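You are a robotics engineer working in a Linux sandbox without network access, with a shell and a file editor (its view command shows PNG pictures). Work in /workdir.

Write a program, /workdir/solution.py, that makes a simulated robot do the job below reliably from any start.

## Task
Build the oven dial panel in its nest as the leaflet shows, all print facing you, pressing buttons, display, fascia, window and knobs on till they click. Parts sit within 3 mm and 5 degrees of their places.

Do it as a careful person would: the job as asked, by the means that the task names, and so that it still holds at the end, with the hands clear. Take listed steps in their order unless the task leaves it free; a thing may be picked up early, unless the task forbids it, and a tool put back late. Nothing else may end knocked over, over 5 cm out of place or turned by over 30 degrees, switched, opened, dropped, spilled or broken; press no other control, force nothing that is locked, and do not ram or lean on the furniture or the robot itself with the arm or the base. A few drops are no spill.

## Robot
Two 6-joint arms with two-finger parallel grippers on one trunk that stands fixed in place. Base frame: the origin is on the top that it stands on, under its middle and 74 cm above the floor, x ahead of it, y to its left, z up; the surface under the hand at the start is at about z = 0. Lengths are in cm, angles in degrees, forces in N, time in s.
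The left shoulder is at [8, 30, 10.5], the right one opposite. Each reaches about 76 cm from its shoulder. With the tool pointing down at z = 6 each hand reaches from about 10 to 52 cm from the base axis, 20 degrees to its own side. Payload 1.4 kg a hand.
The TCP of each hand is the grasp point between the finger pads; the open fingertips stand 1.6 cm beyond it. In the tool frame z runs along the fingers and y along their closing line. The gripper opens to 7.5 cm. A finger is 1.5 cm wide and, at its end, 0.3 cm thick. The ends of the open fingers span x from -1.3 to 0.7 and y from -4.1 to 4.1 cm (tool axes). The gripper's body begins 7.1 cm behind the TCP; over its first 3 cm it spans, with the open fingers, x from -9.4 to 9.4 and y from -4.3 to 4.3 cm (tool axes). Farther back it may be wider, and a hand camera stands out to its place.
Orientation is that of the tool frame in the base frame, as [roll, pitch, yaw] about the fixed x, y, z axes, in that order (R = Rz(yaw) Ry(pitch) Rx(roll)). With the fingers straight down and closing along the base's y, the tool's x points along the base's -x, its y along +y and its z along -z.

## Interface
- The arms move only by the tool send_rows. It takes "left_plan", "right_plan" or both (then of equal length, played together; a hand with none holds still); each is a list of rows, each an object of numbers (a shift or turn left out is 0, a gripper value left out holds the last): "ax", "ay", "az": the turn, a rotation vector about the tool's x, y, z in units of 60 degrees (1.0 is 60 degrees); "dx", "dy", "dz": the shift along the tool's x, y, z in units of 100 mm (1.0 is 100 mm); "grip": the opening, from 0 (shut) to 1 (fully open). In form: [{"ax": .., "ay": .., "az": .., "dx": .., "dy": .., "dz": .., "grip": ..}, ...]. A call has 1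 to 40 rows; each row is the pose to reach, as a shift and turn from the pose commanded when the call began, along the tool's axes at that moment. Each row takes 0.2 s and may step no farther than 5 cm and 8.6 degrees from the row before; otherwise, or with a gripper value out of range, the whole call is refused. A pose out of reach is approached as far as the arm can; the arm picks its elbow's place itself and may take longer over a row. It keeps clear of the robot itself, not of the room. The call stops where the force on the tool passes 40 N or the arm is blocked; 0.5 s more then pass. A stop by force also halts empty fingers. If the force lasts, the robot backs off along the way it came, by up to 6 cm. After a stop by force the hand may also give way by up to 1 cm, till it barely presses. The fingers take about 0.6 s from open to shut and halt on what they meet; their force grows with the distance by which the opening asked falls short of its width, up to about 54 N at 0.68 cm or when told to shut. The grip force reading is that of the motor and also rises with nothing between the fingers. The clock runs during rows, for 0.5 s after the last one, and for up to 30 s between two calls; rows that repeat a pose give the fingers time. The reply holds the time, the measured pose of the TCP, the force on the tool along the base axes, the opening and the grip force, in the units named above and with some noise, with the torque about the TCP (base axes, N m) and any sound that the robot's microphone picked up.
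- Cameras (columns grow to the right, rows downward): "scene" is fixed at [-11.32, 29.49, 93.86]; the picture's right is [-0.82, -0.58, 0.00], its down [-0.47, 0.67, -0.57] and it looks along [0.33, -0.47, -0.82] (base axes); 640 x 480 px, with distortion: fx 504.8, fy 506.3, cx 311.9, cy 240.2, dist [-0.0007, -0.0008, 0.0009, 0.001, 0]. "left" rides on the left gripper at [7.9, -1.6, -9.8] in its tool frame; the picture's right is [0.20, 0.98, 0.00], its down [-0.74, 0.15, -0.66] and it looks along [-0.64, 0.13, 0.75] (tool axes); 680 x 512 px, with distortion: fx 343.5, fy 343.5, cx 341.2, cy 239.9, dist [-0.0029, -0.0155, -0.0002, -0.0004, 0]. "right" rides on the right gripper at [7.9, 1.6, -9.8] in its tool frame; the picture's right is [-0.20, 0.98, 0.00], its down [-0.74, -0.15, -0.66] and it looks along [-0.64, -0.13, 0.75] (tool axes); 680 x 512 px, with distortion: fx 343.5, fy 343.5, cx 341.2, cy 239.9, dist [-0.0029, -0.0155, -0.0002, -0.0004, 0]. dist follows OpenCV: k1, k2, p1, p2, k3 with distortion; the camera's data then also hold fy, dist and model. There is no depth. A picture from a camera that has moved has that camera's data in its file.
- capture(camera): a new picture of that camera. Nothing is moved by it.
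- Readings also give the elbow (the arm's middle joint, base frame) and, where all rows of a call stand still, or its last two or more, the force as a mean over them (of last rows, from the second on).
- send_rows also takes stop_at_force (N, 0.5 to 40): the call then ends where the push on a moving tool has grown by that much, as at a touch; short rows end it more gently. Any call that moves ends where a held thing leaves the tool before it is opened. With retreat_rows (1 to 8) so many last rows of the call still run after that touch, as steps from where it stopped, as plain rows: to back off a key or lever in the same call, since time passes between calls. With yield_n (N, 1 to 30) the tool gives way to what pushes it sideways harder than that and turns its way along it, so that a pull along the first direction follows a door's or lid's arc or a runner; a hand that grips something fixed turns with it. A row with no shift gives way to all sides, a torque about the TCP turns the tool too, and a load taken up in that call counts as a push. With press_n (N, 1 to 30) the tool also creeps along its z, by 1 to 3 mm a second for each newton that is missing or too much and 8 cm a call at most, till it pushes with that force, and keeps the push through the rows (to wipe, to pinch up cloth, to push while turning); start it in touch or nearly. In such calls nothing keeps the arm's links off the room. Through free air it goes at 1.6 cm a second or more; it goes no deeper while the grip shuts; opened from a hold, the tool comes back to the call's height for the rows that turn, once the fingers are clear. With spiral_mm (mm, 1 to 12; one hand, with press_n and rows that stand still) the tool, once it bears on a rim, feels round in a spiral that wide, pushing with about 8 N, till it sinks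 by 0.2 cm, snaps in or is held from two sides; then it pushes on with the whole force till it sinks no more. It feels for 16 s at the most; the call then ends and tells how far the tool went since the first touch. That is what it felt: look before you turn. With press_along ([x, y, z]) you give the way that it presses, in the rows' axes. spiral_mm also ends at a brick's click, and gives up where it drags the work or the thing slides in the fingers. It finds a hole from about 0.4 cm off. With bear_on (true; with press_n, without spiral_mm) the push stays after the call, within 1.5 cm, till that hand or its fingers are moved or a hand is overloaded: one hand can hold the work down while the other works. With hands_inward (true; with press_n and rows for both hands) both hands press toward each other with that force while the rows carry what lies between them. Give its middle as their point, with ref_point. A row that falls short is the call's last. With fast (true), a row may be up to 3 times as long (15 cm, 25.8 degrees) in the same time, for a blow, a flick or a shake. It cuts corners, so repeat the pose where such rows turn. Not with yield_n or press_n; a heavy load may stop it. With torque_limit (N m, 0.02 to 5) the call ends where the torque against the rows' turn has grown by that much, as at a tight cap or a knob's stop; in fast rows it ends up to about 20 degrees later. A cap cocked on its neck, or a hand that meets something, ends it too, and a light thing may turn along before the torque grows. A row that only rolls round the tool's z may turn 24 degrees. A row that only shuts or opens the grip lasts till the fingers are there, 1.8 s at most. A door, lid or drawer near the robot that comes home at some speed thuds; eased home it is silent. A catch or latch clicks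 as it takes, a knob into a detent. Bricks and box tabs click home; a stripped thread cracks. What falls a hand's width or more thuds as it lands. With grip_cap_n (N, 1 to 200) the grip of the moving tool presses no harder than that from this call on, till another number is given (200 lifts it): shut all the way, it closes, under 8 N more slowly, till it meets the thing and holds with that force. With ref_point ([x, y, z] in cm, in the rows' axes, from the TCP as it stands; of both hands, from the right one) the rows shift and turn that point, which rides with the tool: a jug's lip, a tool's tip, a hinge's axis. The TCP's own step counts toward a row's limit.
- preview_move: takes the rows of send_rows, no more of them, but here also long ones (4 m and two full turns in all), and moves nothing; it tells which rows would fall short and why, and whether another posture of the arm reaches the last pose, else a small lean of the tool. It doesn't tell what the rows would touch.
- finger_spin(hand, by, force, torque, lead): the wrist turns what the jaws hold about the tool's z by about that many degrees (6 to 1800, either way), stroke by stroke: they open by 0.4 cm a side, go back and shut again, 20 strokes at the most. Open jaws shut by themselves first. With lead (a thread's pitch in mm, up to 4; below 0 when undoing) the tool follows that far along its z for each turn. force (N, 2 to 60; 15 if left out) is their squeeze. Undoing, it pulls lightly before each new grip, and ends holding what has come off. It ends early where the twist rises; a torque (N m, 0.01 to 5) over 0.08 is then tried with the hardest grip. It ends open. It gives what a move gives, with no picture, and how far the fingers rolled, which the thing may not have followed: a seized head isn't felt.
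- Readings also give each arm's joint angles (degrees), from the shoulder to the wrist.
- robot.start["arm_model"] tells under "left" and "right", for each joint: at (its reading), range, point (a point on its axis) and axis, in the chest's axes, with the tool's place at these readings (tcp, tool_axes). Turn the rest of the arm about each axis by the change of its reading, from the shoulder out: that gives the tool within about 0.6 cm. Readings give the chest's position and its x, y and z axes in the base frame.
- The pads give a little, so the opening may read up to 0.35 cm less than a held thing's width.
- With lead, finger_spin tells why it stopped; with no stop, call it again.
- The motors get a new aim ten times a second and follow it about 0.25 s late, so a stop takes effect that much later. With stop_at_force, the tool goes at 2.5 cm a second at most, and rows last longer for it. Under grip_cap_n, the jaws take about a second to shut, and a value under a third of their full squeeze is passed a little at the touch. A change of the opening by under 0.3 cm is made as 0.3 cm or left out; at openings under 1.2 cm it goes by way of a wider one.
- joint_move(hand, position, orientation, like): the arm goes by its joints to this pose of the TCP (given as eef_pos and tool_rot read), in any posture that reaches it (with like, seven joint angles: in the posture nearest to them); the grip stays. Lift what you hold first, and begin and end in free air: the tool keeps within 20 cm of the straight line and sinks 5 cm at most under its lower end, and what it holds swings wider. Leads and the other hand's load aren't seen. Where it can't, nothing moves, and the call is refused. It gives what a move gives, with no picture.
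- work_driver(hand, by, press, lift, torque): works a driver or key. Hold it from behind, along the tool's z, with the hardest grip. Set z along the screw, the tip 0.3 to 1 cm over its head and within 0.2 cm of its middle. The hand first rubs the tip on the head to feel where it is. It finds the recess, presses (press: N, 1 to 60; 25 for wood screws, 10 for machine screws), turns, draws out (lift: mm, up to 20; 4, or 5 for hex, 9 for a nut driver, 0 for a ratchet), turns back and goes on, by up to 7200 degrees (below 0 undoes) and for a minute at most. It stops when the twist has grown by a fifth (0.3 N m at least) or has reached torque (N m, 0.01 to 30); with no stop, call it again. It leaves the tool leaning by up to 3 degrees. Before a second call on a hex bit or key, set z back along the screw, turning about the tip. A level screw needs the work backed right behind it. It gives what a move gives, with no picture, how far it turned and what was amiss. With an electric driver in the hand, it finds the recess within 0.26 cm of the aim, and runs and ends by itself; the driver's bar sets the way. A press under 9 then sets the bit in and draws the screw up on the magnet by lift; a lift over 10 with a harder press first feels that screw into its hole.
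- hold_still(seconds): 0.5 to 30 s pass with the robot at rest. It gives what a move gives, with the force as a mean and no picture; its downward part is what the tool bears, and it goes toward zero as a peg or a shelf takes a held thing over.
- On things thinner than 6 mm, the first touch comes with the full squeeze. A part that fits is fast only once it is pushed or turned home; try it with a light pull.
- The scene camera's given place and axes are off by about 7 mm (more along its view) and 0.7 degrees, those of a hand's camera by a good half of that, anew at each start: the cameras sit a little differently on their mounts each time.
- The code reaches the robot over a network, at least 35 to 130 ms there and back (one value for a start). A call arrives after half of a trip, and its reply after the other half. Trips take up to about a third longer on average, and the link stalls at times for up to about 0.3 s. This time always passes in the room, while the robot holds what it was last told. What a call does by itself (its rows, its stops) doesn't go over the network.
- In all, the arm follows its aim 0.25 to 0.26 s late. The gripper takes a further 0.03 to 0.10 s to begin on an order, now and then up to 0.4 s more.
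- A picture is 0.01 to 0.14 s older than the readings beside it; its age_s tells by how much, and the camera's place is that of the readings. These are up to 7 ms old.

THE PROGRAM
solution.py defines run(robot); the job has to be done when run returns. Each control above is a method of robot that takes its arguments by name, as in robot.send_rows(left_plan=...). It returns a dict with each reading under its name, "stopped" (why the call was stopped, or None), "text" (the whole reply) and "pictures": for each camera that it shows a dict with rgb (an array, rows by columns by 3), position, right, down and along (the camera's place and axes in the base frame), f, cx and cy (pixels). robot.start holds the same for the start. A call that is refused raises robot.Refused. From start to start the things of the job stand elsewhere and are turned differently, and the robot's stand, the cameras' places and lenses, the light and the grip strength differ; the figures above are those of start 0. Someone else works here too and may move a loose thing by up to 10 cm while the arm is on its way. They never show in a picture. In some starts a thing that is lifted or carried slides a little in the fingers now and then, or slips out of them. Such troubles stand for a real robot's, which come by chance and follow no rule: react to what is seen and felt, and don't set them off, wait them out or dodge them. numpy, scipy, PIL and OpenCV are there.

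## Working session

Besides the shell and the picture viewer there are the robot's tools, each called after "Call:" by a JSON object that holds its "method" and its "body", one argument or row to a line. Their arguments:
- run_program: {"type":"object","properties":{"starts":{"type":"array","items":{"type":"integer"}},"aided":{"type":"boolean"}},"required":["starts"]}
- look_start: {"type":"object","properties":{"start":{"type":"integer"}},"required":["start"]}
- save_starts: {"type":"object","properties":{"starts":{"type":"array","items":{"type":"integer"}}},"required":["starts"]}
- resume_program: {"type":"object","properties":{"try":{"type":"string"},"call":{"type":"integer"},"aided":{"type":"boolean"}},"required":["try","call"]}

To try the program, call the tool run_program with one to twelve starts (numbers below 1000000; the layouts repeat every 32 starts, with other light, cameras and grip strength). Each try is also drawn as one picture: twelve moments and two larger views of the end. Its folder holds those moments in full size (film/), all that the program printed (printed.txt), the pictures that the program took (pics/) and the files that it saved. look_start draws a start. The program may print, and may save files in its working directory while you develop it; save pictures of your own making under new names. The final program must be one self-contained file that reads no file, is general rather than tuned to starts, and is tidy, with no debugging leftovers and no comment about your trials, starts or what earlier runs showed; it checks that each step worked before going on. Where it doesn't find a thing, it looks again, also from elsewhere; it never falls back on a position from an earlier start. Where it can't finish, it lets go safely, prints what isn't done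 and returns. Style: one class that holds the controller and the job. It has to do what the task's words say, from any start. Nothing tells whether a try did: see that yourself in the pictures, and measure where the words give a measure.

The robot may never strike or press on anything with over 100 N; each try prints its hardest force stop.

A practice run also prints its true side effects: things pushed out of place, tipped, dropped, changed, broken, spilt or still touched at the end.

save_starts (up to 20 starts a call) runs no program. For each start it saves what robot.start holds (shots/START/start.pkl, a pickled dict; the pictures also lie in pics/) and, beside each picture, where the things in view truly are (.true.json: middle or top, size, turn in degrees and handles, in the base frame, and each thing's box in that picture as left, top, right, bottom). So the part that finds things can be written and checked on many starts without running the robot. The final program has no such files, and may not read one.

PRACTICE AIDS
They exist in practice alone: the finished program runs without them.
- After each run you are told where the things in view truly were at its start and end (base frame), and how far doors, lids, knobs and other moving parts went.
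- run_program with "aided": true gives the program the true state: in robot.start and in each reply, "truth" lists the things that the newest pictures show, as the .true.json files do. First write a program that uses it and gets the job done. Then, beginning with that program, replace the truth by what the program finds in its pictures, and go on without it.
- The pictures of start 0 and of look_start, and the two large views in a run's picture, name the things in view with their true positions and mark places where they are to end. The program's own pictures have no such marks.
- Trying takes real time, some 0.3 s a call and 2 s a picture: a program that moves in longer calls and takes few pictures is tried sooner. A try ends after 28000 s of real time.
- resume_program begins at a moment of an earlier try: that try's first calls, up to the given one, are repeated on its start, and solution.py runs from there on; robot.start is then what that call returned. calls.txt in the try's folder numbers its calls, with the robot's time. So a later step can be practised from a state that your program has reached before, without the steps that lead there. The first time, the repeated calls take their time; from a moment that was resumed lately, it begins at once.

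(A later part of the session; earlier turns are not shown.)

```bash
cd /workdir && cat src/d_vision.py dev/core.py dev/pm.py dev/data.py dev/t_ortho.py
```

```text
# ---------------------------------------------------------------- measuring in a picture

def project(view, points):
    """Pixels of points given in the camera's frame; NaN for those far outside the view."""
    depth = np.where(points[..., 2] > 0.5, points[..., 2], np.nan)
    x, y = points[..., 0] / depth, points[..., 1] / depth
    r2 = x * x + y * y
    r2 = np.where(r2 < 3.0, r2, np.nan)
    k1, k2, p1, p2, k3 = view.dist
    radial = 1 + r2 * (k1 + r2 * (k2 + r2 * k3))
    return np.stack([view.cx + view.fx * (x * radial + 2 * p1 * x * y + p2 * (r2 + 2 * x * x)),
                     view.cy + view.fy * (y * radial + p1 * (r2 + 2 * y * y) + 2 * p2 * x * y)], -1)


def sample(image, pixels, how=cv2.INTER_LINEAR):
    return cv2.remap(image, np.nan_to_num(pixels, nan=-9.0).astype(np.float32), None, how)


def tone(rgb):
    """Colour as (a third of log brightness, red against green, blue against green)."""
    red, green, blue = np.moveaxis(np.log(np.asarray(rgb, np.float32) + 14), -1, 0)
    return np.stack([(red + green + blue) / 9, red - green, blue - green], -1)


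def make_view(picture, gains):
    """A picture, balanced so that the table top has its usual colour."""
    rgb = picture["rgb"].astype(np.float32)
    few = rgb[::4, ::4].reshape(-1, 3)
    _, red, blue = tone(few).T
    table = few[(red < -0.17) & (red > -0.55) & (blue > 0.03) & (blue < 0.36) & (few[:, 1] > 75)]
    if len(table) > 600:
        gains = np.array(TABLE) / np.median(table, axis=0)
    rgb = cv2.GaussianBlur(rgb * np.float32(gains), (0, 0), 0.6)
    return Record(rgb=rgb, gains=gains, free=np.ones(rgb.shape[:2], np.uint8), fx=picture["f"],
                  fy=picture.get("fy", picture["f"]), cx=picture["cx"], cy=picture["cy"],
                  dist=np.asarray(picture.get("dist", np.zeros(5)), float))


def find_edges(view, seen, pose, reach, free):
    """For each sample, the steps in colour that lie within `reach` pixels across its edge."""
    pixels = project(view, apply(pose, seen.points))
    along = project(view, apply(pose, seen.points + 0.01 * seen.along)) - pixels
    normals = unit(along)[:, ::-1] * [1, -1]
    across = project(view, apply(pose, seen.points + 0.01 * seen.across)) - pixels
    normals *= np.sign(np.sum(normals * across, 1, keepdims=True))
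    usable = np.flatnonzero(np.isfinite(normals).all(1) & (sample(free, pixels[None], cv2.INTER_NEAREST)[0] > 0))
    if len(usable) < 4:
        return None
    pixels, normals = pixels[usable], normals[usable]
    step = 0.5 if reach < 6 else 1.0
    offsets, gap = np.arange(-reach - 2, reach + 2.01, step), int(1 / step)
    line = pixels[:, None] + normals[:, None] * offsets[None, :, None]
    profile = sum(sample(view.rgb, line + k * normals[:, None, ::-1] * [1, -1]) for k in (-1, 0, 1)) / 3
    slope = np.linalg.norm(profile[:, 3 * gap:-gap] - profile[:, gap:-3 * gap], axis=2)
    tones, offsets = tone(profile), offsets[2 * gap:-2 * gap]
    before, after = tones[:, :-4 * gap], tones[:, 4 * gap:]
    inner, outer = tone(seen.inner[usable])[:, None], tone(seen.outer[usable])[:, None]
    wanted = np.where(np.isnan(outer), (before + after) / 2, outer) - inner
    agreement = np.nan_to_num(np.sum(unit(after - before) * unit(wanted), 2), nan=1.0)
    agreement = np.clip(np.where(np.isnan(outer[..., 0]), agreement * 5, agreement * 2 - 0.3), 0, 1)
    left, middle, right = slope[:, :-2], slope[:, 1:-1], slope[:, 2:]
    peak = (middle > left) & (middle >= right)
    peak &= sample(free, line[:, 2 * gap + 1:-2 * gap - 1], cv2.INTER_NEAREST) > 0
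    strength = peak * agreement[:, 1:-1] * middle ** 2 / (middle ** 2 + 14.0 ** 2)
    place = offsets[1:-1] + step * 0.5 * (left - right) / np.minimum(left - 2 * middle + right, -1e-6)
    best = np.argsort(-strength, 1)[:, :4]
    return Record(usable=usable, points=seen.points[usable], pixels=pixels, normals=normals,
                  place=np.take_along_axis(np.where(peak, place, 0), best, 1),
                  strength=np.take_along_axis(strength, best, 1))


def match(view, found, pose, width):
    """Distance from each sample to its likeliest step, and that step's weight."""
    moved_by = np.sum((project(view, apply(pose, found.points)) - found.pixels) * found.normals, 1)
    gaps = found.place - np.nan_to_num(moved_by, nan=99.0)[:, None]
    weights = found.strength / (1 + (gaps / width) ** 2) ** 2
    rows, best = np.arange(len(gaps)), weights.argmax(1)
    return gaps[rows, best], weights[rows, best]


def slopes(view, found, pose):
    """Pixels that each sample moves across its edge per unit twist of the shape."""
    points = apply(pose, found.points)
    gain = found.normals * [view.fx, view.fy] / points[:, 2:]
    push = np.column_stack([gain, -np.sum(gain * points[:, :2], 1) / points[:, 2]]) @ pose[:3, :3]
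    return np.hstack([push, np.radians(np.cross(found.points, push))])


def fit(view, shape, guess, doubt, reaches=(10, 5, 3), free=None, start=None):
    """The shape's pose in the camera's frame, from a guess and its covariance `doubt`.

    The result also holds the covariance, and the share and number of samples that lie on an edge.
    """
    free = view.free if free is None else free
    pose, prior = guess if start is None else start, np.linalg.inv(doubt)
    for reach in reaches:
        seen = visible_edges(shape, inverse(pose)[:3, 3])
        found = find_edges(view, seen, pose, reach, free) if len(seen.index) else None
        if found is None:
            return Record(pose=guess, doubt=doubt, share=0.0, count=0.0, information=np.zeros((6, 6)))
        for width in reach * np.array([0.8, 0.6, 0.45, 0.35, 0.3]):
            gaps, weights = match(view, found, pose, width)
            slope = slopes(view, found, pose)
            weighted = slope.T * weights / max(1.0, width / 2) ** 2
            information = weighted @ slope
            pull = weighted @ gaps - prior @ to_twist(inverse(guess) @ pose)
            pose = pose @ to_pose(np.linalg.solve(information + prior, pull))
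    weights = match(view, found, pose, 1.6)[1]
    return Record(pose=pose, doubt=np.linalg.inv(information + prior), information=information,
                  share=weights.mean(), count=weights.sum(), found=found, seen=seen)


# The outlines of a finger (y from its pad outward), of the two carriages and of the gripper's body.
FINGER = np.array([[0.7, 2.4, -7.4], [0.7, 2.4, -5.16], [-5.15, 0.2, -3.68], [0.7, 0.0, -7.4], [-5.15, 0.2, -7.4],
                   [0.68, 0.76, -1.25], [0.68, 0.0, -1.25], [-2.95, 0.0, -1.25]])
FINGER_END = np.array([[0.68, 0.76, -1.25], [0.68, 0.0, -1.25], [-2.95, 0.0, -1.25], [0.68, 0.38, 0.95],
                       [0.7, 0.12, 1.4], [0.7, 0.0, 1.4], [0.33, 0.03, 1.6], [-0.75, 0.0, 1.2]])
CARRIAGES = (np.array(list(product((-3.0, 1.1), (-3.7, 2.4), (-9.5, -6.6)))),
             np.array(list(product((-9.0, -2.0), (-3.7, 2.4), (-9.5, -6.6)))))
BODY = np.array(list(product((-9.0, 0.5), (-4.6, 4.6), (-14.0, -7.2))))


def cover(view, free, points, margin):
    """Blanks the convex outline of points in the camera's frame."""
    pixels = points[:, :2] / np.maximum(points[:, 2:], 0.3) * [view.fx, view.fy] + [view.cx, view.cy]
    exact = project(view, points)
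    hull = cv2.convexHull(np.where(np.isnan(exact), pixels, exact).round().astype(np.int32))
    cv2.fillConvexPoly(free, hull, 0)
    cv2.polylines(free, [hull], True, 0, 2 * margin + 1)


def cover_gripper(view, hand, mount, opening, margin=3):
    """Marks the pixels that the gripper fills; `mount` is the camera's pose in the tool's frame."""
    near = 1 if hand == "left" else -1
    pieces = [(FINGER, 1), (FINGER, -1), (FINGER_END, 1), (FINGER_END, -1), (CARRIAGES[0], near),
              (CARRIAGES[1], -near)]
    for points, side in pieces:
        cover(view, view.free, apply(inverse(mount), (points + [0, opening / 2, 0]) * [1, side, 1]), margin)
    cover(view, view.free, apply(inverse(mount), BODY), margin)

import pickle,glob,sys,time
for _f in sorted(glob.glob('/workdir/src/[a-d]_*.py')): exec(compile(open(_f).read(),_f,'exec'))
np.set_printoptions(precision=2,suppress=True,linewidth=170)
def cam(p):
    T=np.eye(4); T[:3,:3]=Rotation.from_matrix(np.array([p['right'],p['down'],p['along']]).T).as_matrix(); T[:3,3]=p['position']; return T
def tool(r,h):
    T=np.eye(4); T[:3,:3]=Rotation.from_euler('xyz',r[h+'_tool_rot'],degrees=True).as_matrix(); T[:3,3]=r[h+'_eef_pos']; return T
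def draw(view,items,sc=2,crop=True,pad=25):
    im=np.clip(view.rgb,0,255).astype('u1')[:,:,::-1].copy(); im[view.free==0]=im[view.free==0]//2+[0,0,30]
    im=cv2.resize(im,None,fx=sc,fy=sc,interpolation=cv2.INTER_CUBIC); al=[]
    for shape,pose in items:
        seen=visible_edges(shape,inverse(pose)[:3,3]); f=find_edges(view,seen,pose,3,view.free) if len(seen.index) else None
        if f is None: continue
        g,w=match(view,f,pose,1.6); al.append(f.pixels)
        for p,ww in zip(f.pixels,w): cv2.circle(im,tuple(np.int32(((p+.5)*sc-.5)*16)),14,(0,255,0) if ww>.4 else (0,0,255),-1,cv2.LINE_AA,4)
    if crop and al:
        a=np.vstack(al); x0,y0=np.maximum((a.min(0)-pad)*sc,0).astype(int); x1,y1=((a.max(0)+pad)*sc).astype(int); im=im[y0:y1,x0:x1]
    return im[::-1,::-1].copy()
def sheet(ims,path='/workdir/view/a.png',W=1800):
    rows=[];cur=[]
    for im in ims:
        if cur and sum(i.shape[1] for i in cur)+im.shape[1]>W: rows.append(cur);cur=[]
        cur.append(im)
    rows.append(cur); out=[]
    for r in rows:
        H=max(i.shape[0] for i in r); out.append(np.hstack([np.pad(i,((0,H-i.shape[0]),(0,2),(0,0))) for i in r]))
    W=max(o.shape[1] for o in out); cv2.imwrite(path,np.vstack([np.pad(o,((0,2),(0,W-o.shape[1]),(0,0))) for o in out]))
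def diff(make,d,k,arg,s):
    for e in (1e-5,-1e-5):
        t=make({**d,k:d[k]+e},*arg).edges
        if len(t)==len(s.edges): return (t[:,:3]-s.edges[:,:3])/e
    return s.edges[:,:3]*0
def bundle(make,d,free,obs,its=4,sig=.3,reach=(5,3)):
    """obs: list of Record(view,pose,guess,doubt,arg); refines d[free] and the poses"""
    d=dict(d); d0=dict(d)
    for it in range(its):
        A=np.eye(len(free))/sig**2; b=np.array([(d0[k]-d[k])/sig**2 for k in free]); cache={}
        for o in obs:
            arg=getattr(o,'arg',())
            if arg not in cache:
                s=make(d,*arg); cache[arg]=s,[diff(make,d,k,arg,s) for k in free]
            s,D=cache[arg]; v=o.view
            if '_f' in d: v.fx=v.fy=343.5*(1+d['_f']*.1); v.cx=341.2+d['_cx']*30; v.cy=239.9+d['_cy']*30; v.dist=np.array([-.0029+d['_k1']*.1,-.0155+d['_k2']*.1,-.0002,-.0004,0])
            r=fit(o.view,s,o.guess,o.doubt,reach,start=o.pose); o.r=r
            if r.count<15: continue
            o.pose=r.pose
            g,w=match(o.view,r.found,r.pose,2.5 if it<its/2 else 1.0); J=slopes(o.view,r.found,r.pose); idx=r.seen.index[r.found.usable]
            P=np.column_stack([np.sum(J[:,:3]*e[idx],1) for e in D]); pr=np.linalg.inv(o.doubt)
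            if '_f' in free:
                q=(r.found.pixels-[v.cx,v.cy]); n=r.found.normals; r2=(q**2).sum(1)/v.fx**2; qn=(q*n).sum(1)
                for k,c in (('_f',qn*.1),('_cx',n[:,0]*30),('_cy',n[:,1]*30),('_k1',qn*r2*.1),('_k2',qn*r2*r2*.1)):
                    if k in free: P[:,free.index(k)]=c
            Hpp=J.T*w@J+pr; Hpd=J.T*w@P; bp=J.T*w@g-pr@to_twist(inverse(o.guess)@o.pose)
            A+=P.T*w@P-Hpd.T@np.linalg.solve(Hpp,Hpd); b+=P.T*w@g-Hpd.T@np.linalg.solve(Hpp,bp)
        x=np.linalg.solve(A,b)
        for k,v in zip(free,x): d[k]+=v
    sd=np.sqrt(np.diag(np.linalg.inv(A)))
    print('dict('+','.join(f'{k}={d[k]:.3f}' for k in d)+')'); print('sd>.02:',{k:round(float(s),2) for k,s in zip(free,sd) if s>.02})
    sh=np.array([o.r.share for o in obs]); print('share',sh.mean().round(3),sh if len(sh)<25 else np.sort(sh)[:10])
    return d

LENS=dict(_f=0,_cx=0,_cy=0,_k1=0,_k2=0)
def gbundle(make,d,free,groups,its=6,sig=.3):
    """groups: Record(pose,guess,doubt,items=[(view,arg)]) sharing one pose"""
    d=dict(d); d0=dict(d)
    for it in range(its):
        A=np.eye(len(free))/sig**2; b=np.array([(d0[k]-d[k])/sig**2 for k in free]); cache={}
        for o in groups:
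            pr=np.linalg.inv(o.doubt); Hpp=pr.copy(); Hpd=np.zeros((6,len(free))); bp=-pr@to_twist(inverse(o.guess)@o.pose); sh=[]
            for v,arg in o.items:
                if arg not in cache:
                    s=make(d,*arg); cache[arg]=s,[diff(make,d,k,arg,s) for k in free]
                s,D=cache[arg]; seen=visible_edges(s,inverse(o.pose)[:3,3]); f=find_edges(v,seen,o.pose,8 if it<its/2 else 4,v.free)
                if f is None: continue
                g,w=match(v,f,o.pose,4 if it<its/3 else 2 if it<2*its/3 else 1); J=slopes(v,f,o.pose); idx=seen.index[f.usable]
                P=np.column_stack([np.sum(J[:,:3]*e[idx],1) for e in D]); sh.append(w.mean())
                Hpp+=J.T*w@J; Hpd+=J.T*w@P; bp+=J.T*w@g; A+=P.T*w@P; b+=P.T*w@g
            A-=Hpd.T@np.linalg.solve(Hpp,Hpd); b-=Hpd.T@np.linalg.solve(Hpp,bp); o.lin=Hpp,Hpd,bp; o.share=np.mean(sh)
        x=np.linalg.solve(A,b)
        for k,v in zip(free,x): d[k]+=v
        for o in groups: Hpp,Hpd,bp=o.lin; o.pose=o.pose@to_pose(np.linalg.solve(Hpp,bp-Hpd@x))
    print('dict('+','.join(f'{k}={d[k]:.3f}' for k in d)+')'); print('share',np.mean([o.share for o in groups]))
    return d
LABELS=[RED,(195,115,35),(200,180,45),WHITE,(45,85,165),(45,140,70)]
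def nest(d):
    s=[block(rectangle(0,0,d['L'],d['W']),-d['t'],0,LIGHT,None,TABLE),mark(rectangle(0,d['ly'],d['lL'],d['lW']),0,ANY,ANY)]
    def guide(x,y,l,w): return [block(rectangle(x,y,l,w),0,d['h'],ANY,None,ANY,show='sides foot'),block(rectangle(x,y,l,w),d['h'],d['h2'],ANY,None,ANY,upper=rectangle(x,y,l-2*d['c'],w-2*d['c']),show='top sides foot')]
    for sx in (1,-1):
        s+=guide(sx*d['ex'],0,d['eL'],d['eW'])
        for sy in (1,-1):
            s+=guide(sx*d['gx'],sy*d['gy'],d['gL'],d['gW'])
            s.append(mark(circle(sx*d['sx'],sy*d['sy'],d['sd'],12),d['sz'],ANY,ANY))
    s.append(block(circle(d['px'],d['py'],d['pd'],12),0,d['ph'],RED,None,LIGHT,show='sides foot'))
    return joined(s)
NEST=dict(L=29.6,W=9.4,t=0.4,ly=-4.06,lL=9,lW=1.26,ex=13.6,eL=1.2,eW=3.6,h=0.35,h2=.6,c=.25,gx=10.75,gy=3.53,gL=2.4,gW=1.2,sx=13.9,sy=3.78,sd=0.85,sz=0.1,px=-6,py=0.8,pd=0.78,ph=0.5)
def board(d):
    s=[block(rectangle(0,0,d['L'],d['W']),-.16,0,GREEN,None,ANY)]
    for sx in (1,-1):
        for sy in (1,-1):
            s+=[mark(circle(sx*d['hx'],sy*d['hy'],d['hD'],12),0,GOLD,GREEN),mark(circle(sx*d['hx'],sy*d['hy'],d['hd'],8),0,BLACK,GOLD)]
        x=sx*d['kx']
        s.append(block(rectangle(x,d['ky'],d['kL'],d['kW']),0,d['kh'],LIGHT,None,GREEN,show='top'))
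        s.append(block(circle(x,d['ky'],d['bd'],12),d['kh'],d['bh'],ANY,None,ANY,show='sides'))
        s.append(block(circle(x,d['ky'],d['sd'],12),d['bh'],d['sh'],ANY,None,ANY,show='sides'))
    for k,c in zip((-3,-2,-1,1,2,3),LABELS):
        x=np.sign(k)*(d['x0']+(abs(k)-1)*d['dx'])
        s+=[mark(rectangle(x,d['ly'],d['lL'],d['lW']),0,c,GREEN),block(rectangle(x,d['sy'],d['sL'],d['sW']),0,d['swh'],BLACK,None,GREEN)]
    s.append(block(rectangle(d['ox'],d['oy'],d['oL'],d['oW']),0,d['oh'],BLACK,None,GREEN))
    return joined(s)
BOARD=dict(L=24.8,W=4.6,hx=10,hy=1.4,hD=.85,hd=.45,kx=10.9,ky=0,kL=1.3,kW=1.4,kh=.8,bd=.75,bh=1.8,sd=.6,sh=2.6,x0=4.1,dx=1.8,ly=-1.15,lL=1.22,lW=.47,sy=0,sL=1.2,sW=1.2,swh=.4,ox=0,oy=.4,oL=3.8,oW=.9,oh=.58)
def plate(d):
    s=[block(rectangle(0,0,d['L'],d['W']),0,d['h'],GREY,None,ANY)]; s[0].solids=[]
    for sg in (1,-1):
        s.append(block(rectangle(0,sg*d['ty'],d['tL'],d['tt']),d['h'],d['th'],ANY,None,ANY,show='top'))
        s.append(block(rectangle(sg*d['tx'],0,d['tt'],d['tW']),d['h'],d['th'],ANY,None,ANY,show='top'))
        for sy in (1,-1): s.append(block(circle(sg*d['px'],sy*d['py'],d['pd'],8),d['f']+.3,d['ph'],ANY,None,ANY,show='sides'))
    s+=[mark(circle(d['rx'],d['ry'],d['rD'],24),d['f'],RED,GREY),mark(circle(d['rx'],d['ry'],d['rd'],12),d['f'],GREY,RED)]
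    return joined(s)
PLATE=dict(L=26,W=5.8,h=.8,ty=2.55,tx=12.65,tL=24,tW=4,tt=.2,th=1.15,px=10.,py=1.4,pd=.38,ph=2.3,f=.3,rx=-6,ry=.8,rD=1.8,rd=.95)
def fascia(d):
    s=[block(rectangle(0,0,d['L'],d['W']),0,d['h'],BLACK,None,ANY)]; z=d['h']
    for sg in (1,-1):
        s.append(mark(circle(sg*d['kx'],d['ky'],d['kd'],12),z,ANY,ANY))
        for k in range(3): s.append(mark(circle(sg*(d['x0']+k*d['dx']),d['by'],d['bd'],20),z,ANY,ANY))
    s.append(mark(rectangle(0,d['wy'],d['wL'],d['wW']),z,ANY,ANY))
    s.append(mark(rectangle(0,d['ly'],d['lL'],d['lW']),z,WHITE,BLACK))
    return joined(s)
FASCIA=dict(L=26,W=5.8,h=3.3,kx=10.8,ky=0,kd=1.0,x0=4.1,dx=1.8,by=0,bd=1.55,wy=0,wL=5.2,wW=2.4,ly=2.1,lL=17,lW=.12)
BOARD.update(kx=10.6,bd=.9); FASCIA.update(kx=10.6,kd=1.09,lL=16.9)
def plate(d):
    s=[block(rectangle(0,0,d['L'],d['W']),0,d['h'],GREY,None,TABLE)]; s[0].solids=[]
    for sg in (1,-1):
        s.append(block(rectangle(0,sg*d['ty'],d['tL'],d['tt']),d['f'],d['th'],GREY,None,TABLE,show=''))
        s.append(block(rectangle(sg*d['tx'],0,d['tt'],d['tW']),d['f'],d['th'],GREY,None,TABLE,show=''))
        for sy in (1,-1): s.append(block(circle(sg*d['px'],sy*d['py'],d['pd'],8),d['f'],d['ph'],DARK,None,GREY,show='sides foot'))
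    s+=[mark(circle(d['rx'],d['ry'],d['rD'],24),d['f'],RED,GREY),mark(circle(d['rx'],d['ry'],d['rd'],12),d['f'],GREY,RED)]
    return joined(s)
PLATE=dict(L=26,W=5.8,h=.62,ty=2.52,tx=12.64,tL=24,tW=3.9,tt=.16,th=1.0,px=10.,py=1.4,pd=.4,ph=2.3,f=.2,rx=-6,ry=.8,rD=1.84,rd=.98)
def oval(x,y,a,b,n=10): return circle(0,0,1,n)*[a,b]+[x,y]
def display(d):
    s=[block(rectangle(0,0,d['L'],d['W']),-d['h'],0,WHITE,None,ANY,show='sides foot'),mark(rectangle(0,0,d['fL'],d['fW']),0,BLACK,WHITE)]
    for x in (-d['x2'],-d['x1'],d['x1'],d['x2']):
        for y in (d['y1'],d['y2']): s.append(mark(oval(x,y,d['a'],d['b'],6),0,BLACK,WHITE))
    s.append(mark(rectangle(0,d['dy'],d['dL'],d['dW']),0,WHITE,BLACK))
    return joined(s)
DISPLAY=dict(L=5,W=2.2,h=.8,fL=4.9,fW=2.1,x1=.66,x2=1.53,y1=.52,y2=-.02,a=.34,b=.32,dy=.25,dL=3.85,dW=1.25)
def window(d):
    return joined([block(rectangle(0,0,d['L'],d['W']),-d['h'],0,LIGHT,DARK,ANY,show='top'),mark(rectangle(0,0,d['gL'],d['gW']),0,BLACK,LIGHT)])
WINDOW=dict(L=5.8,W=3,h=.55,gL=4.8,gW=1.95)
def rest(d):
    return joined([block(rectangle(0,0,d['L'],d['W']),0,d['h'],BLUE,None,TABLE)])
REST=dict(L=22,W=12.4,h=.3)
def rounded(L,W,r): return np.vstack([circle(sx*(L/2-r),sy*(W/2-r),2*r,12)[np.arange(3*k,3*k+4)%12] for k,(sx,sy) in enumerate(((1,1),(-1,1),(-1,-1),(1,-1)))])
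CAPS=dict(orange=(195,115,35),green=(45,140,70),white=WHITE,red=RED,blue=(45,85,165),yellow=(200,180,45))
def button(d,c,b=DARK): return block(circle(0,0,d['bd'],16),0,d['bh'],c,None,b)
def spacer(d,b=DARK): return joined([block(circle(0,0,d['sd'],16),0,d['sh'],GOLD,(90,65,15),b),mark(circle(0,0,d['so'],8),d['sh']-d['sz'],BLACK,GOLD)])
def knob(d,b=DARK): return joined([block(circle(0,0,d['kd'],24),0,d['kh'],BLACK,None,b),mark(circle(0,0,d['ko'],24),d['kt'],LIGHT,BLACK)])
def tray(d):
    s=[block(rounded(d['L'],d['W'],d['r']),0,d['h'],DARK,None,TABLE,upper=rounded(d['L2'],d['W2'],d['r']),show='top foot')]; s[0].solids=[]
    for k,c in enumerate(CAPS.values()): s.append(moved(button(d,c),shift(d['x1']+4*k,d['y1'],.4)))
    for k in range(4): s.append(moved(spacer(d),shift(d['x2']+3.8*k,d['y2'],.4)))
    for k in range(2): s.append(moved(knob(d),shift(d['x3']+4.7*k,d['y2'],.4)))
    return joined(s)
TRAY=dict(L=27,W=12,L2=27.5,W2=12.5,r=.8,h=1.2,x1=-10,y1=-2.6,x2=-10,y2=2.6,x3=5.5,bd=1.4,bh=1.75,sd=1.2,sh=1.8,so=.5,sz=.05,kd=2.8,kh=1.7,ko=2.45,kt=1.8)
from core import *
exec(open('pm.py').read())
MOUNT={('006_start3','left'):[.04,.15,-.13,.07,.37,-.07],('006_start3','right'):[.16,-.11,-.04,-.11,.19,-.37],('006_start8','left'):[-.04,-.18,.2,0,-.28,.28],('006_start8','right'):[-.19,.22,.09,-.12,.31,0],('005_start0','left'):[.2,-.04,.54,.31,.24,.5],('005_start0','right'):[.08,.15,-.36,.19,.06,.15]}
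LOG={r:pickle.load(open(f'/workdir/runs/{r}/log.pkl','rb')) for r in ['005_start0','006_start3','006_start8']}
def mk(run,i):
    tag,h,p,r,_=LOG[run][i]; v=make_view(p,np.ones(3)); m=inverse(tool(r,h))@cam(p)@to_pose(MOUNT[run,h])
    cover_gripper(v,h,m,r[h+'_gripper_width']); return v,tool(r,h)@m
def coarse(v,s,g,D,rng=1.6,st=.8):
    best=None
    for dx,dy in product(np.arange(-rng,rng+.1,st),repeat=2):
        f=fit(v,s,g,D,(16,8,4),start=g@shift(dx,dy))
        if best is None or f.count>best.count: best=f
    return best
def collect(s,lst,D=spread(1.5,1.5,.7,2.5,2.5,3),least=.55):
    obs=[]
    for run,idx,W in lst:
        for i in idx:
            v,C=mk(run,i); g=inverse(C)@W; f=coarse(v,s,g,D)
            if f.share>least: obs.append(Record(view=v,guess=g,doubt=D,pose=f.pose,C=C,i=i,run=run,W=W))
            else: print('skip',run,i,round(f.share,2))
    return obs
from data import *
def ortho(v,T,z,x0,x1,y0,y1,s=60,ax=None):
    x,y=np.meshgrid(np.arange(x0,x1,1/s),np.arange(y1,y0,-1/s)); P=np.stack([x,y,x*0+z] if ax is None else [x,x*0+z,y],-1)
    im=np.clip(sample(v.rgb,project(v,apply(T,P)),cv2.INTER_CUBIC),0,255).astype('u1')[:,:,::-1].copy()
    for k in range(int(np.ceil(x0)),int(x1)+1):
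        u=int((k-x0)*s); cv2.putText(im,str(k),(u-6,10),0,.35,(0,255,255))
        for j in range(int(np.ceil(y0)),int(y1)+1): cv2.circle(im,(u,int((y1-j)*s)),1,(255,0,255),-1)
    return im
if __name__=='__main__':
  obs=collect(board(BOARD),[('006_start3',range(46,58),shift(27.2,36.6,1.56)@turn(Z,-119))]); ims=[]
  for o in obs:
    e=inverse(o.pose)[:3,3]
    if abs(e[1])>5:
        sg=np.sign(e[0]) or 1; ims.append(ortho(o.view,o.pose,0,*sorted([sg*6.5,sg*12.8]),-.5,3.6,60,1))
  ims=ims[:5]
  obs=collect(plate(PLATE),[('006_start3',range(36,46),shift(27.7,60.1,0)@turn(Z,93)),('006_start8',range(36,48),shift(15.6,56.1,0)@turn(Z,132))],least=.4)
  d=bundle(plate,PLATE,[k for k in PLATE if k not in('L','ph')],obs,12)
  ims+=[draw(o.view,[(plate(d),o.pose)],1.6,pad=8) for o in obs[1::8]]
  obs=collect(fascia(FASCIA),[('005_start0',range(8,16),shift(40.1,-50,0)@turn(Z,96)),('006_start3',range(58,63),shift(40.6,-1.6,0)@turn(Z,-82)),('006_start8',range(60,69),shift(40.4,-10,0)@turn(Z,-93))],least=.4)
  d=bundle(fascia,FASCIA,[k for k in FASCIA if k not in('L',)],obs,12)
  ims+=[ortho(o.view,o.pose,d['h'],-13.5,13.5,-3.2,3.2,36) for o in obs[-8:-6]]
  sheet(ims,W=2000)
```

View /workdir/start0/pics/000_scene.png

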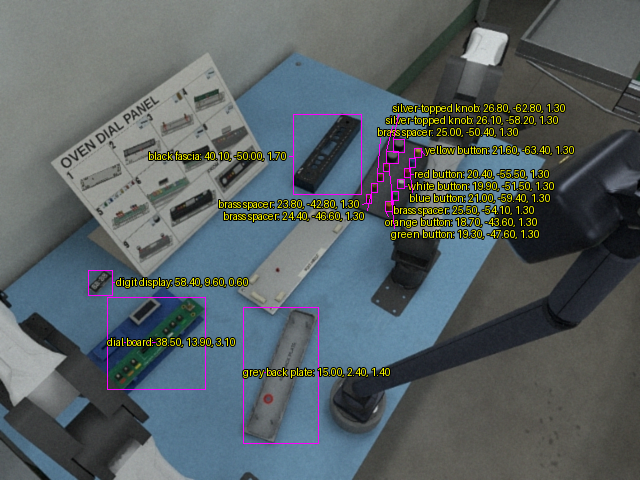

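```bash
cd /workdir && cat dev/e5.py dev/e6.py dev/t_fing.py dev/t_ctl.py; cat shots/0/pics/*scene*.true.json | head -c 3500; ls shots/0 shots/0/pics
```

```text
import pickle,time
def tool(r,h):
    T=np.eye(4); T[:3,:3]=Rotation.from_euler('xyz',r[h+'_tool_rot'],degrees=True).as_matrix(); T[:3,3]=r[h+'_eef_pos']; return T
def jac(h,q):
    F=joint_frames(h,q); p=F[-1][:3,3]; J=np.zeros((6,6))
    for i,ax in enumerate((2,1,1,1,0,2)):
        a=F[i][:3,ax]; J[:3,i]=np.cross(a,p-F[i][:3,3])*np.pi/180; J[3:,i]=a
    return J
L=[];PIC=[]
def run(robot):
    try: go(robot)
    finally: pickle.dump(L,open('ctl.pkl','wb')); pickle.dump(PIC,open('log.pkl','wb'))
def go(robot):
    h='right'; st=Record(aim=tool(robot.start,h),r=robot.start)
    def note(tag,r):
        st.r={k:v for k,v in r.items() if k not in('pictures','truth')}; L.append((tag,st.aim.copy(),st.r))
    def send(tag,poses,grip=None,**kw):
        rows=[]
        for P in poses:
            t=to_twist(inverse(st.aim)@P); rows.append(dict(zip(('dx','dy','dz','ax','ay','az'),map(float,t/[10,10,10,60,60,60]))))
            if grip is not None: rows[-1]['grip']=grip
        r=robot.send_rows(right_plan=rows,**kw); st.aim=poses[-1]; note(tag,r); return r
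    def jm(P):
        r=robot.joint_move(hand=h,position=[float(v) for v in P[:3,3]],orientation=[float(v) for v in Rotation.from_matrix(P[:3,:3]).as_euler('xyz',degrees=True)])
        st.aim=P; note('jm',r)
    def cap(tag): PIC.append((tag,h,robot.capture(camera=h)['pictures'][h],st.r,None))
    def jline(tag,q1,n=3,hold=2,**kw):
        q=joints_for(h,st.aim); return send(tag,[tool_pose(h,q+(q1-q)*min(1,i/n)) for i in range(1,n+1+hold)],**kw)
    rng=np.random.default_rng(1)
    P=shift(28,-22,7)@turn(Z,90)@DOWN; jm(P); send('x',[P]*3); cap('open')
    q0=joints_for(h,shift(0,0,-2)@P)
    for k in range(10):
        jline('back',q0+rng.choice([-1,1],6)*np.array([.6,.8,.8,1,1,1])); cap('back')
    send('shut',[P]*4,grip=0.0)
    r=send('touch',[shift(0,0,-z)@P for z in np.arange(.5,7,.5)],stop_at_force=6)
    print(r['text'][-330:]); T=tool(r,h); send('still',[st.aim]*3); cap('touch')
    jm(shift(0,0,2)@T); qt=joints_for(h,T); jline('x',qt); cap('f0')
    kp=np.array([60,60,60,20,15,5.])
    for F in (5,10,15,20,25,30,20):
        r=jline('ff%d'%F,qt+jac(h,qt)[2]*-F/100*(180/np.pi)**2/kp)
        if F in(10,20,30): cap('f%d'%F)
        if r['stopped']: print(r['stopped']); break
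    qc=joints_for(h,st.aim)
    for k in range(14): jline('side',qc+rng.normal(size=6)*np.array([.7,.5,.5,1.5,1.5,3]))
    jline('up',joints_for(h,shift(0,0,3)@T),5); jm(shift(0,0,.5)@T)
    r=send('press',[st.aim]*10,press_n=20); print(r['text'][-330:]); cap('press'); send('still',[st.aim]*3)
    send('up',[st.aim@shift(0,0,-z) for z in (1,2,3,4,5)]); jm(P)
import pickle
def tool(r,h):
    T=np.eye(4); T[:3,:3]=Rotation.from_euler('xyz',r[h+'_tool_rot'],degrees=True).as_matrix(); T[:3,3]=r[h+'_eef_pos']; return T
PIC=[]
def run(robot):
    try: go(robot)
    finally: pickle.dump(PIC,open('log.pkl','wb'))
def go(robot):
    H=('left','right'); aim={h:tool(robot.start,h) for h in H}; st=Record(r={k:v for k,v in robot.start.items() if k not in('pictures','truth')})
    def move(goals,grip):
        q0={h:joints_for(h,aim[h]) for h in goals}
        n=max(int(max(abs(goals[h]-q0[h]).sum()/8,1))+1 for h in goals); ts=[min(1,i/n) for i in range(1,n+3)]
        while ts:
            plans={}
            for h in goals:
                P=[tool_pose(h,q0[h]+(goals[h]-q0[h])*t) for t in ts[:40]]
                plans[h+'_plan']=[dict(zip(('dx','dy','dz','ax','ay','az'),map(float,to_twist(inverse(aim[h])@p)/[10,10,10,60,60,60])),grip=grip) for p in P]; aim[h]=P[-1]
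            r=robot.send_rows(**plans); ts=ts[40:]; st.r={k:v for k,v in r.items() if k not in('pictures','truth')}
            if r['stopped'] or 'reach' in r['text']: print(r['text'][-200:])
    def cap(h,tag):
        r=robot.capture(camera=h); PIC.append((tag,h,r['pictures'][h],st.r,r.get('truth')))
    for h in H: PIC.append(('start',h,robot.start['pictures'][h],st.r,robot.start['truth']))
    def post(h,az):
        s=1 if h=='right' else -1; return np.array([s*az,8,72,85,-26*s,90*s],float)
    move({h:post(h,-25) for h in H},1.0)
    for h in H: cap(h,'open')
    for az in (-55,-25,5):
        move({h:post(h,az) for h in H},0.0)
        for h in H: cap(h,'s%d'%az)
    for h in H:
        for az in (35,65): move({h:post(h,az)},0.0); cap(h,'s%d'%az)
        move({h:post(h,-25)},0.0)
from core import *
exec(open('pm.py').read())
def fingers(d,w,side=1):
    out=[]
    for s in (1,-1):
        V=lambda k:np.array([d[k+'x'],s*(d[k+'y']+w/2),d[k+'z']])
        m=np.array([-0.5,s*(w/2+.6),-4])
        for a,b,n0 in (('a','b',30),('b','c',16),('c','d',2),('d','e',6),('e','f',40)):
            if w<3 and b in 'ef': continue
            if a=='c': continue
            A,B=V(a),V(b); A,B=A+(B-A)*.08,B+(A-B)*.08
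            eye=np.array([7.86,1.62*side,-9.8]); n=unit(np.cross(B-A,m-A)); n*=np.sign(n@(eye-A))
            out.append(edge(A,B,[n,-n],[m,m],[BLACK,BLACK],GREY,spacing=np.linalg.norm(B-A)/n0))
        A=np.array([d['tx'],s*(w/2+.02),d['tz']]); B=A+[0,s*.1,0]; n=unit(np.cross(B-A,m-A)); n*=np.sign(n@(eye-A))
        out.append(edge(A,B,[n,-n],[m,m],[BLACK,BLACK],GREY,spacing=.025))
    return Record(edges=np.vstack(out),solids=[])
F=dict(ax=0.742,ay=2.360,az=-5.182,bx=0.743,by=0.755,bz=-1.339,cx=0.737,cy=0.356,cz=0.935,dx=0.370,dy=0.023,dz=1.511,ex=-0.682,ey=-0.044,ez=1.046,fx=-4.993,fy=0.233,fz=-3.715,tx=0.786,tz=1.264)
G=[]
def group(h,lst):
    p,r=lst[0]; g=inverse(cam(p))@tool(r,h); A=adjoint(inverse(g))
    o=Record(guess=g,doubt=A@spread(.22,.22,.42,.3,.3,.3)@A.T,items=[(make_view(p,np.ones(3)),(round(r[h+'_gripper_width'],2),1 if h=='right' else -1)) for p,r in lst])
    v,arg=o.items[0]; s=fingers(F,*arg); best=None
    for dx,dy in product((-.4,0,.4),repeat=2):
        f=fit(v,s,g,o.doubt,(20,10,5),start=shift(dx,dy)@g)
        if best is None or f.count>best.count: best=f
    o.pose=best.pose; G.append(o)
for run in ['006_start3','006_start8']:
    L=pickle.load(open(f'/workdir/runs/{run}/log.pkl','rb'))
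    for h in ['left','right']: group(h,[(l[2],l[3]) for l in L if l[0]=="grip" and l[1]==h and l[3][h+"_gripper_width"]>1])
L=pickle.load(open('/workdir/runs/005_start0/log.pkl','rb')); group('left',[(L[i][2],L[i][3]) for i in (47,58,59,60,61)])
for s in range(32):
    st=pickle.load(open(f'/workdir/shots/{s}/start.pkl','rb'))
    for h in ['left','right']: group(h,[(st['pictures'][h],st)])
d=gbundle(fingers,F,list(F),G,15,sig=.15)
E=np.array([to_twist(o.guess@inverse(o.pose)) for o in G]); print(E.mean(0),E.std(0)); print(E[:5]); print(E[[11,12,21,22,5]])
from core import *
def jac(h,q):
    F=joint_frames(h,q); p=F[-1][:3,3]; J=np.zeros((6,6))
    for i,ax in enumerate((2,1,1,1,0,2)):
        a=F[i][:3,ax]; J[:3,i]=np.cross(a,p-F[i][:3,3])*np.pi/180; J[3:,i]=a
    return J
if __name__=='__main__':
  for run in ('008_start0','008_start5'):
    L=pickle.load(open(f'../runs/{run}/ctl.pkl','rb'))
    for part in (L[1:68],L[68:]):
        E=[];T=[]
        for tag,aim,r in part:
            qa=joints_for('right',aim); qm=joints_for('right',tool(r,'right')); J=jac('right',qm)
            tau=J[:3].T@r['right_wrist_force']*180/np.pi/100+J[3:].T@r['right_moment']; E.append(qa-qm); T.append(tau)
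        E=np.array(E);T=np.array(T)
        print(run,'kp',(E*T).sum(0)/(E*E).sum(0)*180/np.pi,'corr',np.array([np.corrcoef(E[:,j],T[:,j])[0,1] for j in range(6)]))
        # play model
        res=[];W=[]
        for j in range(6):
            best=None
            for w in np.arange(.1,1.2,.02):
                e=[]
                for (t0,a0,r0),(t1,a1,r1) in zip(part,part[1:]):
                    if t1 in('stair',) or t1.startswith('rand'):
                        q0=joints_for('right',tool(r0,'right'))[j]; q1=joints_for('right',tool(r1,'right'))[j]; a=joints_for('right',a1)[j]
                        e.append(q1-np.clip(q0,a-w,a+w))
                s=np.std(e)
                if best is None or s<best[0]: best=s,w,np.mean(e)
            res.append(best)
        print(np.array(res).T)
        print('dither',np.array([tool(r,'right')[:3,3]-a[:3,3] for t,a,r in part if t=='dither']).T)
        print('hold',np.array([tool(b[2],'right')[:3,3]-tool(a[2],'right')[:3,3] for a,b in zip(part,part[1:]) if b[0]=='hold']).T)
{"time_s": 0.0, "things": [{"name": "grey back plate", "centre": [15.0, 2.4, 1.4], "size": [26.0, 5.8, 2.8], "yaw": -73.0, "tilt": 0, "foot_top_z": [0.0, 2.8], "box": [243, 307, 318, 443]}, {"name": "dial board", "centre": [38.5, 13.9, 3.1], "size": [24.8, 4.6, 3.3], "yaw": -93.0, "tilt": 0, "foot_top_z": [1.4, 4.7], "box": [107, 297, 205, 389]}, {"name": "brass spacer", "centre": [23.8, -42.8, 1.3], "size": [1.2, 1.2, 1.8], "yaw": -82.0, "tilt": 0, "foot_top_z": [0.4, 2.2], "box": [366, 194, 371, 203]}, {"name": "brass spacer", "centre": [24.4, -46.6, 1.3], "size": [1.2, 1.2, 1.8], "yaw": -82.0, "tilt": 0, "foot_top_z": [0.4, 2.2], "box": [371, 183, 377, 192]}, {"name": "brass spacer", "centre": [25.0, -50.4, 1.3], "size": [1.2, 1.2, 1.8], "yaw": -82.0, "tilt":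 0, "foot_top_z": [0.4, 2.2], "box": [377, 173, 383, 181]}, {"name": "brass spacer", "centre": [25.5, -54.1, 1.3], "size": [1.2, 1.2, 1.8], "yaw": -82.0, "tilt": 0, "foot_top_z": [0.4, 2.2], "box": [383, 163, 389, 171]}, {"name": "red button", "centre": [20.4, -55.5, 1.3], "size": [1.4, 1.4, 1.8], "yaw": -82.0, "tilt": 0, "foot_top_z": [0.4, 2.2], "box": [404, 168, 410, 177]}, {"name": "orange button", "centre": [18.7, -43.6, 1.3], "size": [1.4, 1.4, 1.8], "yaw": -82.0, "tilt": 0, "foot_top_z": [0.4, 2.2], "box": [385, 201, 392, 211]}, {"name": "yellow button", "centre": [21.6, -63.4, 1.3], "size": [1.4, 1.4, 1.8], "yaw": -82.0, "tilt": 0, "foot_top_z": [0.4, 2.2], "box": [414, 148, 421, 157]}, {"name": "white button", "centre": [19.9, -51.5, 1.3], "size": [1.4, 1.4, 1.8], "yaw": -82.0, "tilt": 0, "foot_top_z": [0.4, 2.2], "box": [397, 179, 404, 188]}, {"name": "blue button", "centre": [21.0, -59.4, 1.3], "size": [1.4, 1.4, 1.8], "yaw": -82.0, "tilt": 0, "foot_top_z": [0.4, 2.2], "box": [409, 158, 415, 167]}, {"name": "green button", "centre": [19.3, -47.6, 1.3], "size": [1.4, 1.4, 1.8], "yaw": -82.0, "tilt": 0, "foot_top_z": [0.4, 2.2], "box": [391, 191, 398, 200]}, {"name": "silver-topped knob", "centre": [26.1, -58.2, 1.3], "size": [2.8, 2.8, 1.8], "yaw": -82.0, "tilt": 0, "foot_top_z": [0.4, 2.2], "box": [386, 151, 398, 163]}, {"name": "silver-topped knob", "centre": [26.8, -62.8, 1.3], "size": [2.8, 2.8, 1.8], "yaw": -82.0, "tilt": 0, "foot_top_z": [0.4, 2.2], "box": [393, 139, 404, 152]}, {"name": "digit display", "centre": [58.4, 9.6, 0.6], "size": [5.0, 2.2, 1.4], "yaw": -84.0, "tilt": 20, "foot_top_z": [-0.5, 1.6], "box": [88, 270, 112, 295]}, {"name": "black fascia", "centre": [40.1, -50.0, 1.7], "size": [26.0, 5.8, 3.3], "yaw": 96.0, "tilt": 0, "foot_top_z": [0.0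, 3.3], "box": [293, 114, 361, 194]}]}shots/0:
pics
start.pkl

shots/0/pics:
000_left.json
000_left.png
000_left.true.json
000_right.json
000_right.png
000_right.true.json
000_scene.json
000_scene.png
000_scene.true.json
```

```bash
cd /workdir && cat dev/ml.py && python - <<'E'
import pickle,cv2,numpy as np
L=pickle.load(open('runs/010_start7/log.pkl','rb'))
ims=[cv2.putText(np.ascontiguousarray(l[2]['rgb'][::-1,::-1,::-1]),f'{i} {l[1]} {l[0]}',(5,20),0,.7,(0,255,255),2) for i,l in enumerate(L)][4:]
ims+= [ims[0]*0]*2
cv2.imwrite('view/a.png',cv2.resize(np.vstack([np.hstack(ims[i:i+4]) for i in (0,4,8)]),None,fx=.73,fy=.73,interpolation=cv2.INTER_AREA))
E
```

```text
import sys,cv2,numpy as np,pickle
# ml.py log out cols scale idx[:x0,y0,x1,y1]...   (pictures are shown turned upright)
L=pickle.load(open(sys.argv[1],'rb')); out,cols,sc=sys.argv[2],int(sys.argv[3]),float(sys.argv[4])
ims=[]
for a in sys.argv[5:]:
    i=int(a.split(':')[0]); im=L[i][2]['rgb'][::-1,::-1,::-1].copy()
    if ':' in a:
        x0,y0,x1,y1=map(int,a.split(':')[1].split(',')); im=im[y0:y1,x0:x1]
    im=cv2.resize(im,None,fx=sc,fy=sc,interpolation=cv2.INTER_CUBIC if sc>1 else cv2.INTER_AREA)
    cv2.putText(im,f'{i} {L[i][0]}',(4,16),0,0.55,(0,255,255),1); ims.append(im)
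H=max(i.shape[0] for i in ims);W=max(i.shape[1] for i in ims)
ims=[np.pad(i,((0,H-i.shape[0]),(0,W-i.shape[1]),(0,0))) for i in ims]
while len(ims)%cols: ims.append(np.zeros_like(ims[0]))
cv2.imwrite(out,np.vstack([np.hstack(ims[i:i+cols]) for i in range(0,len(ims),cols)]))
```

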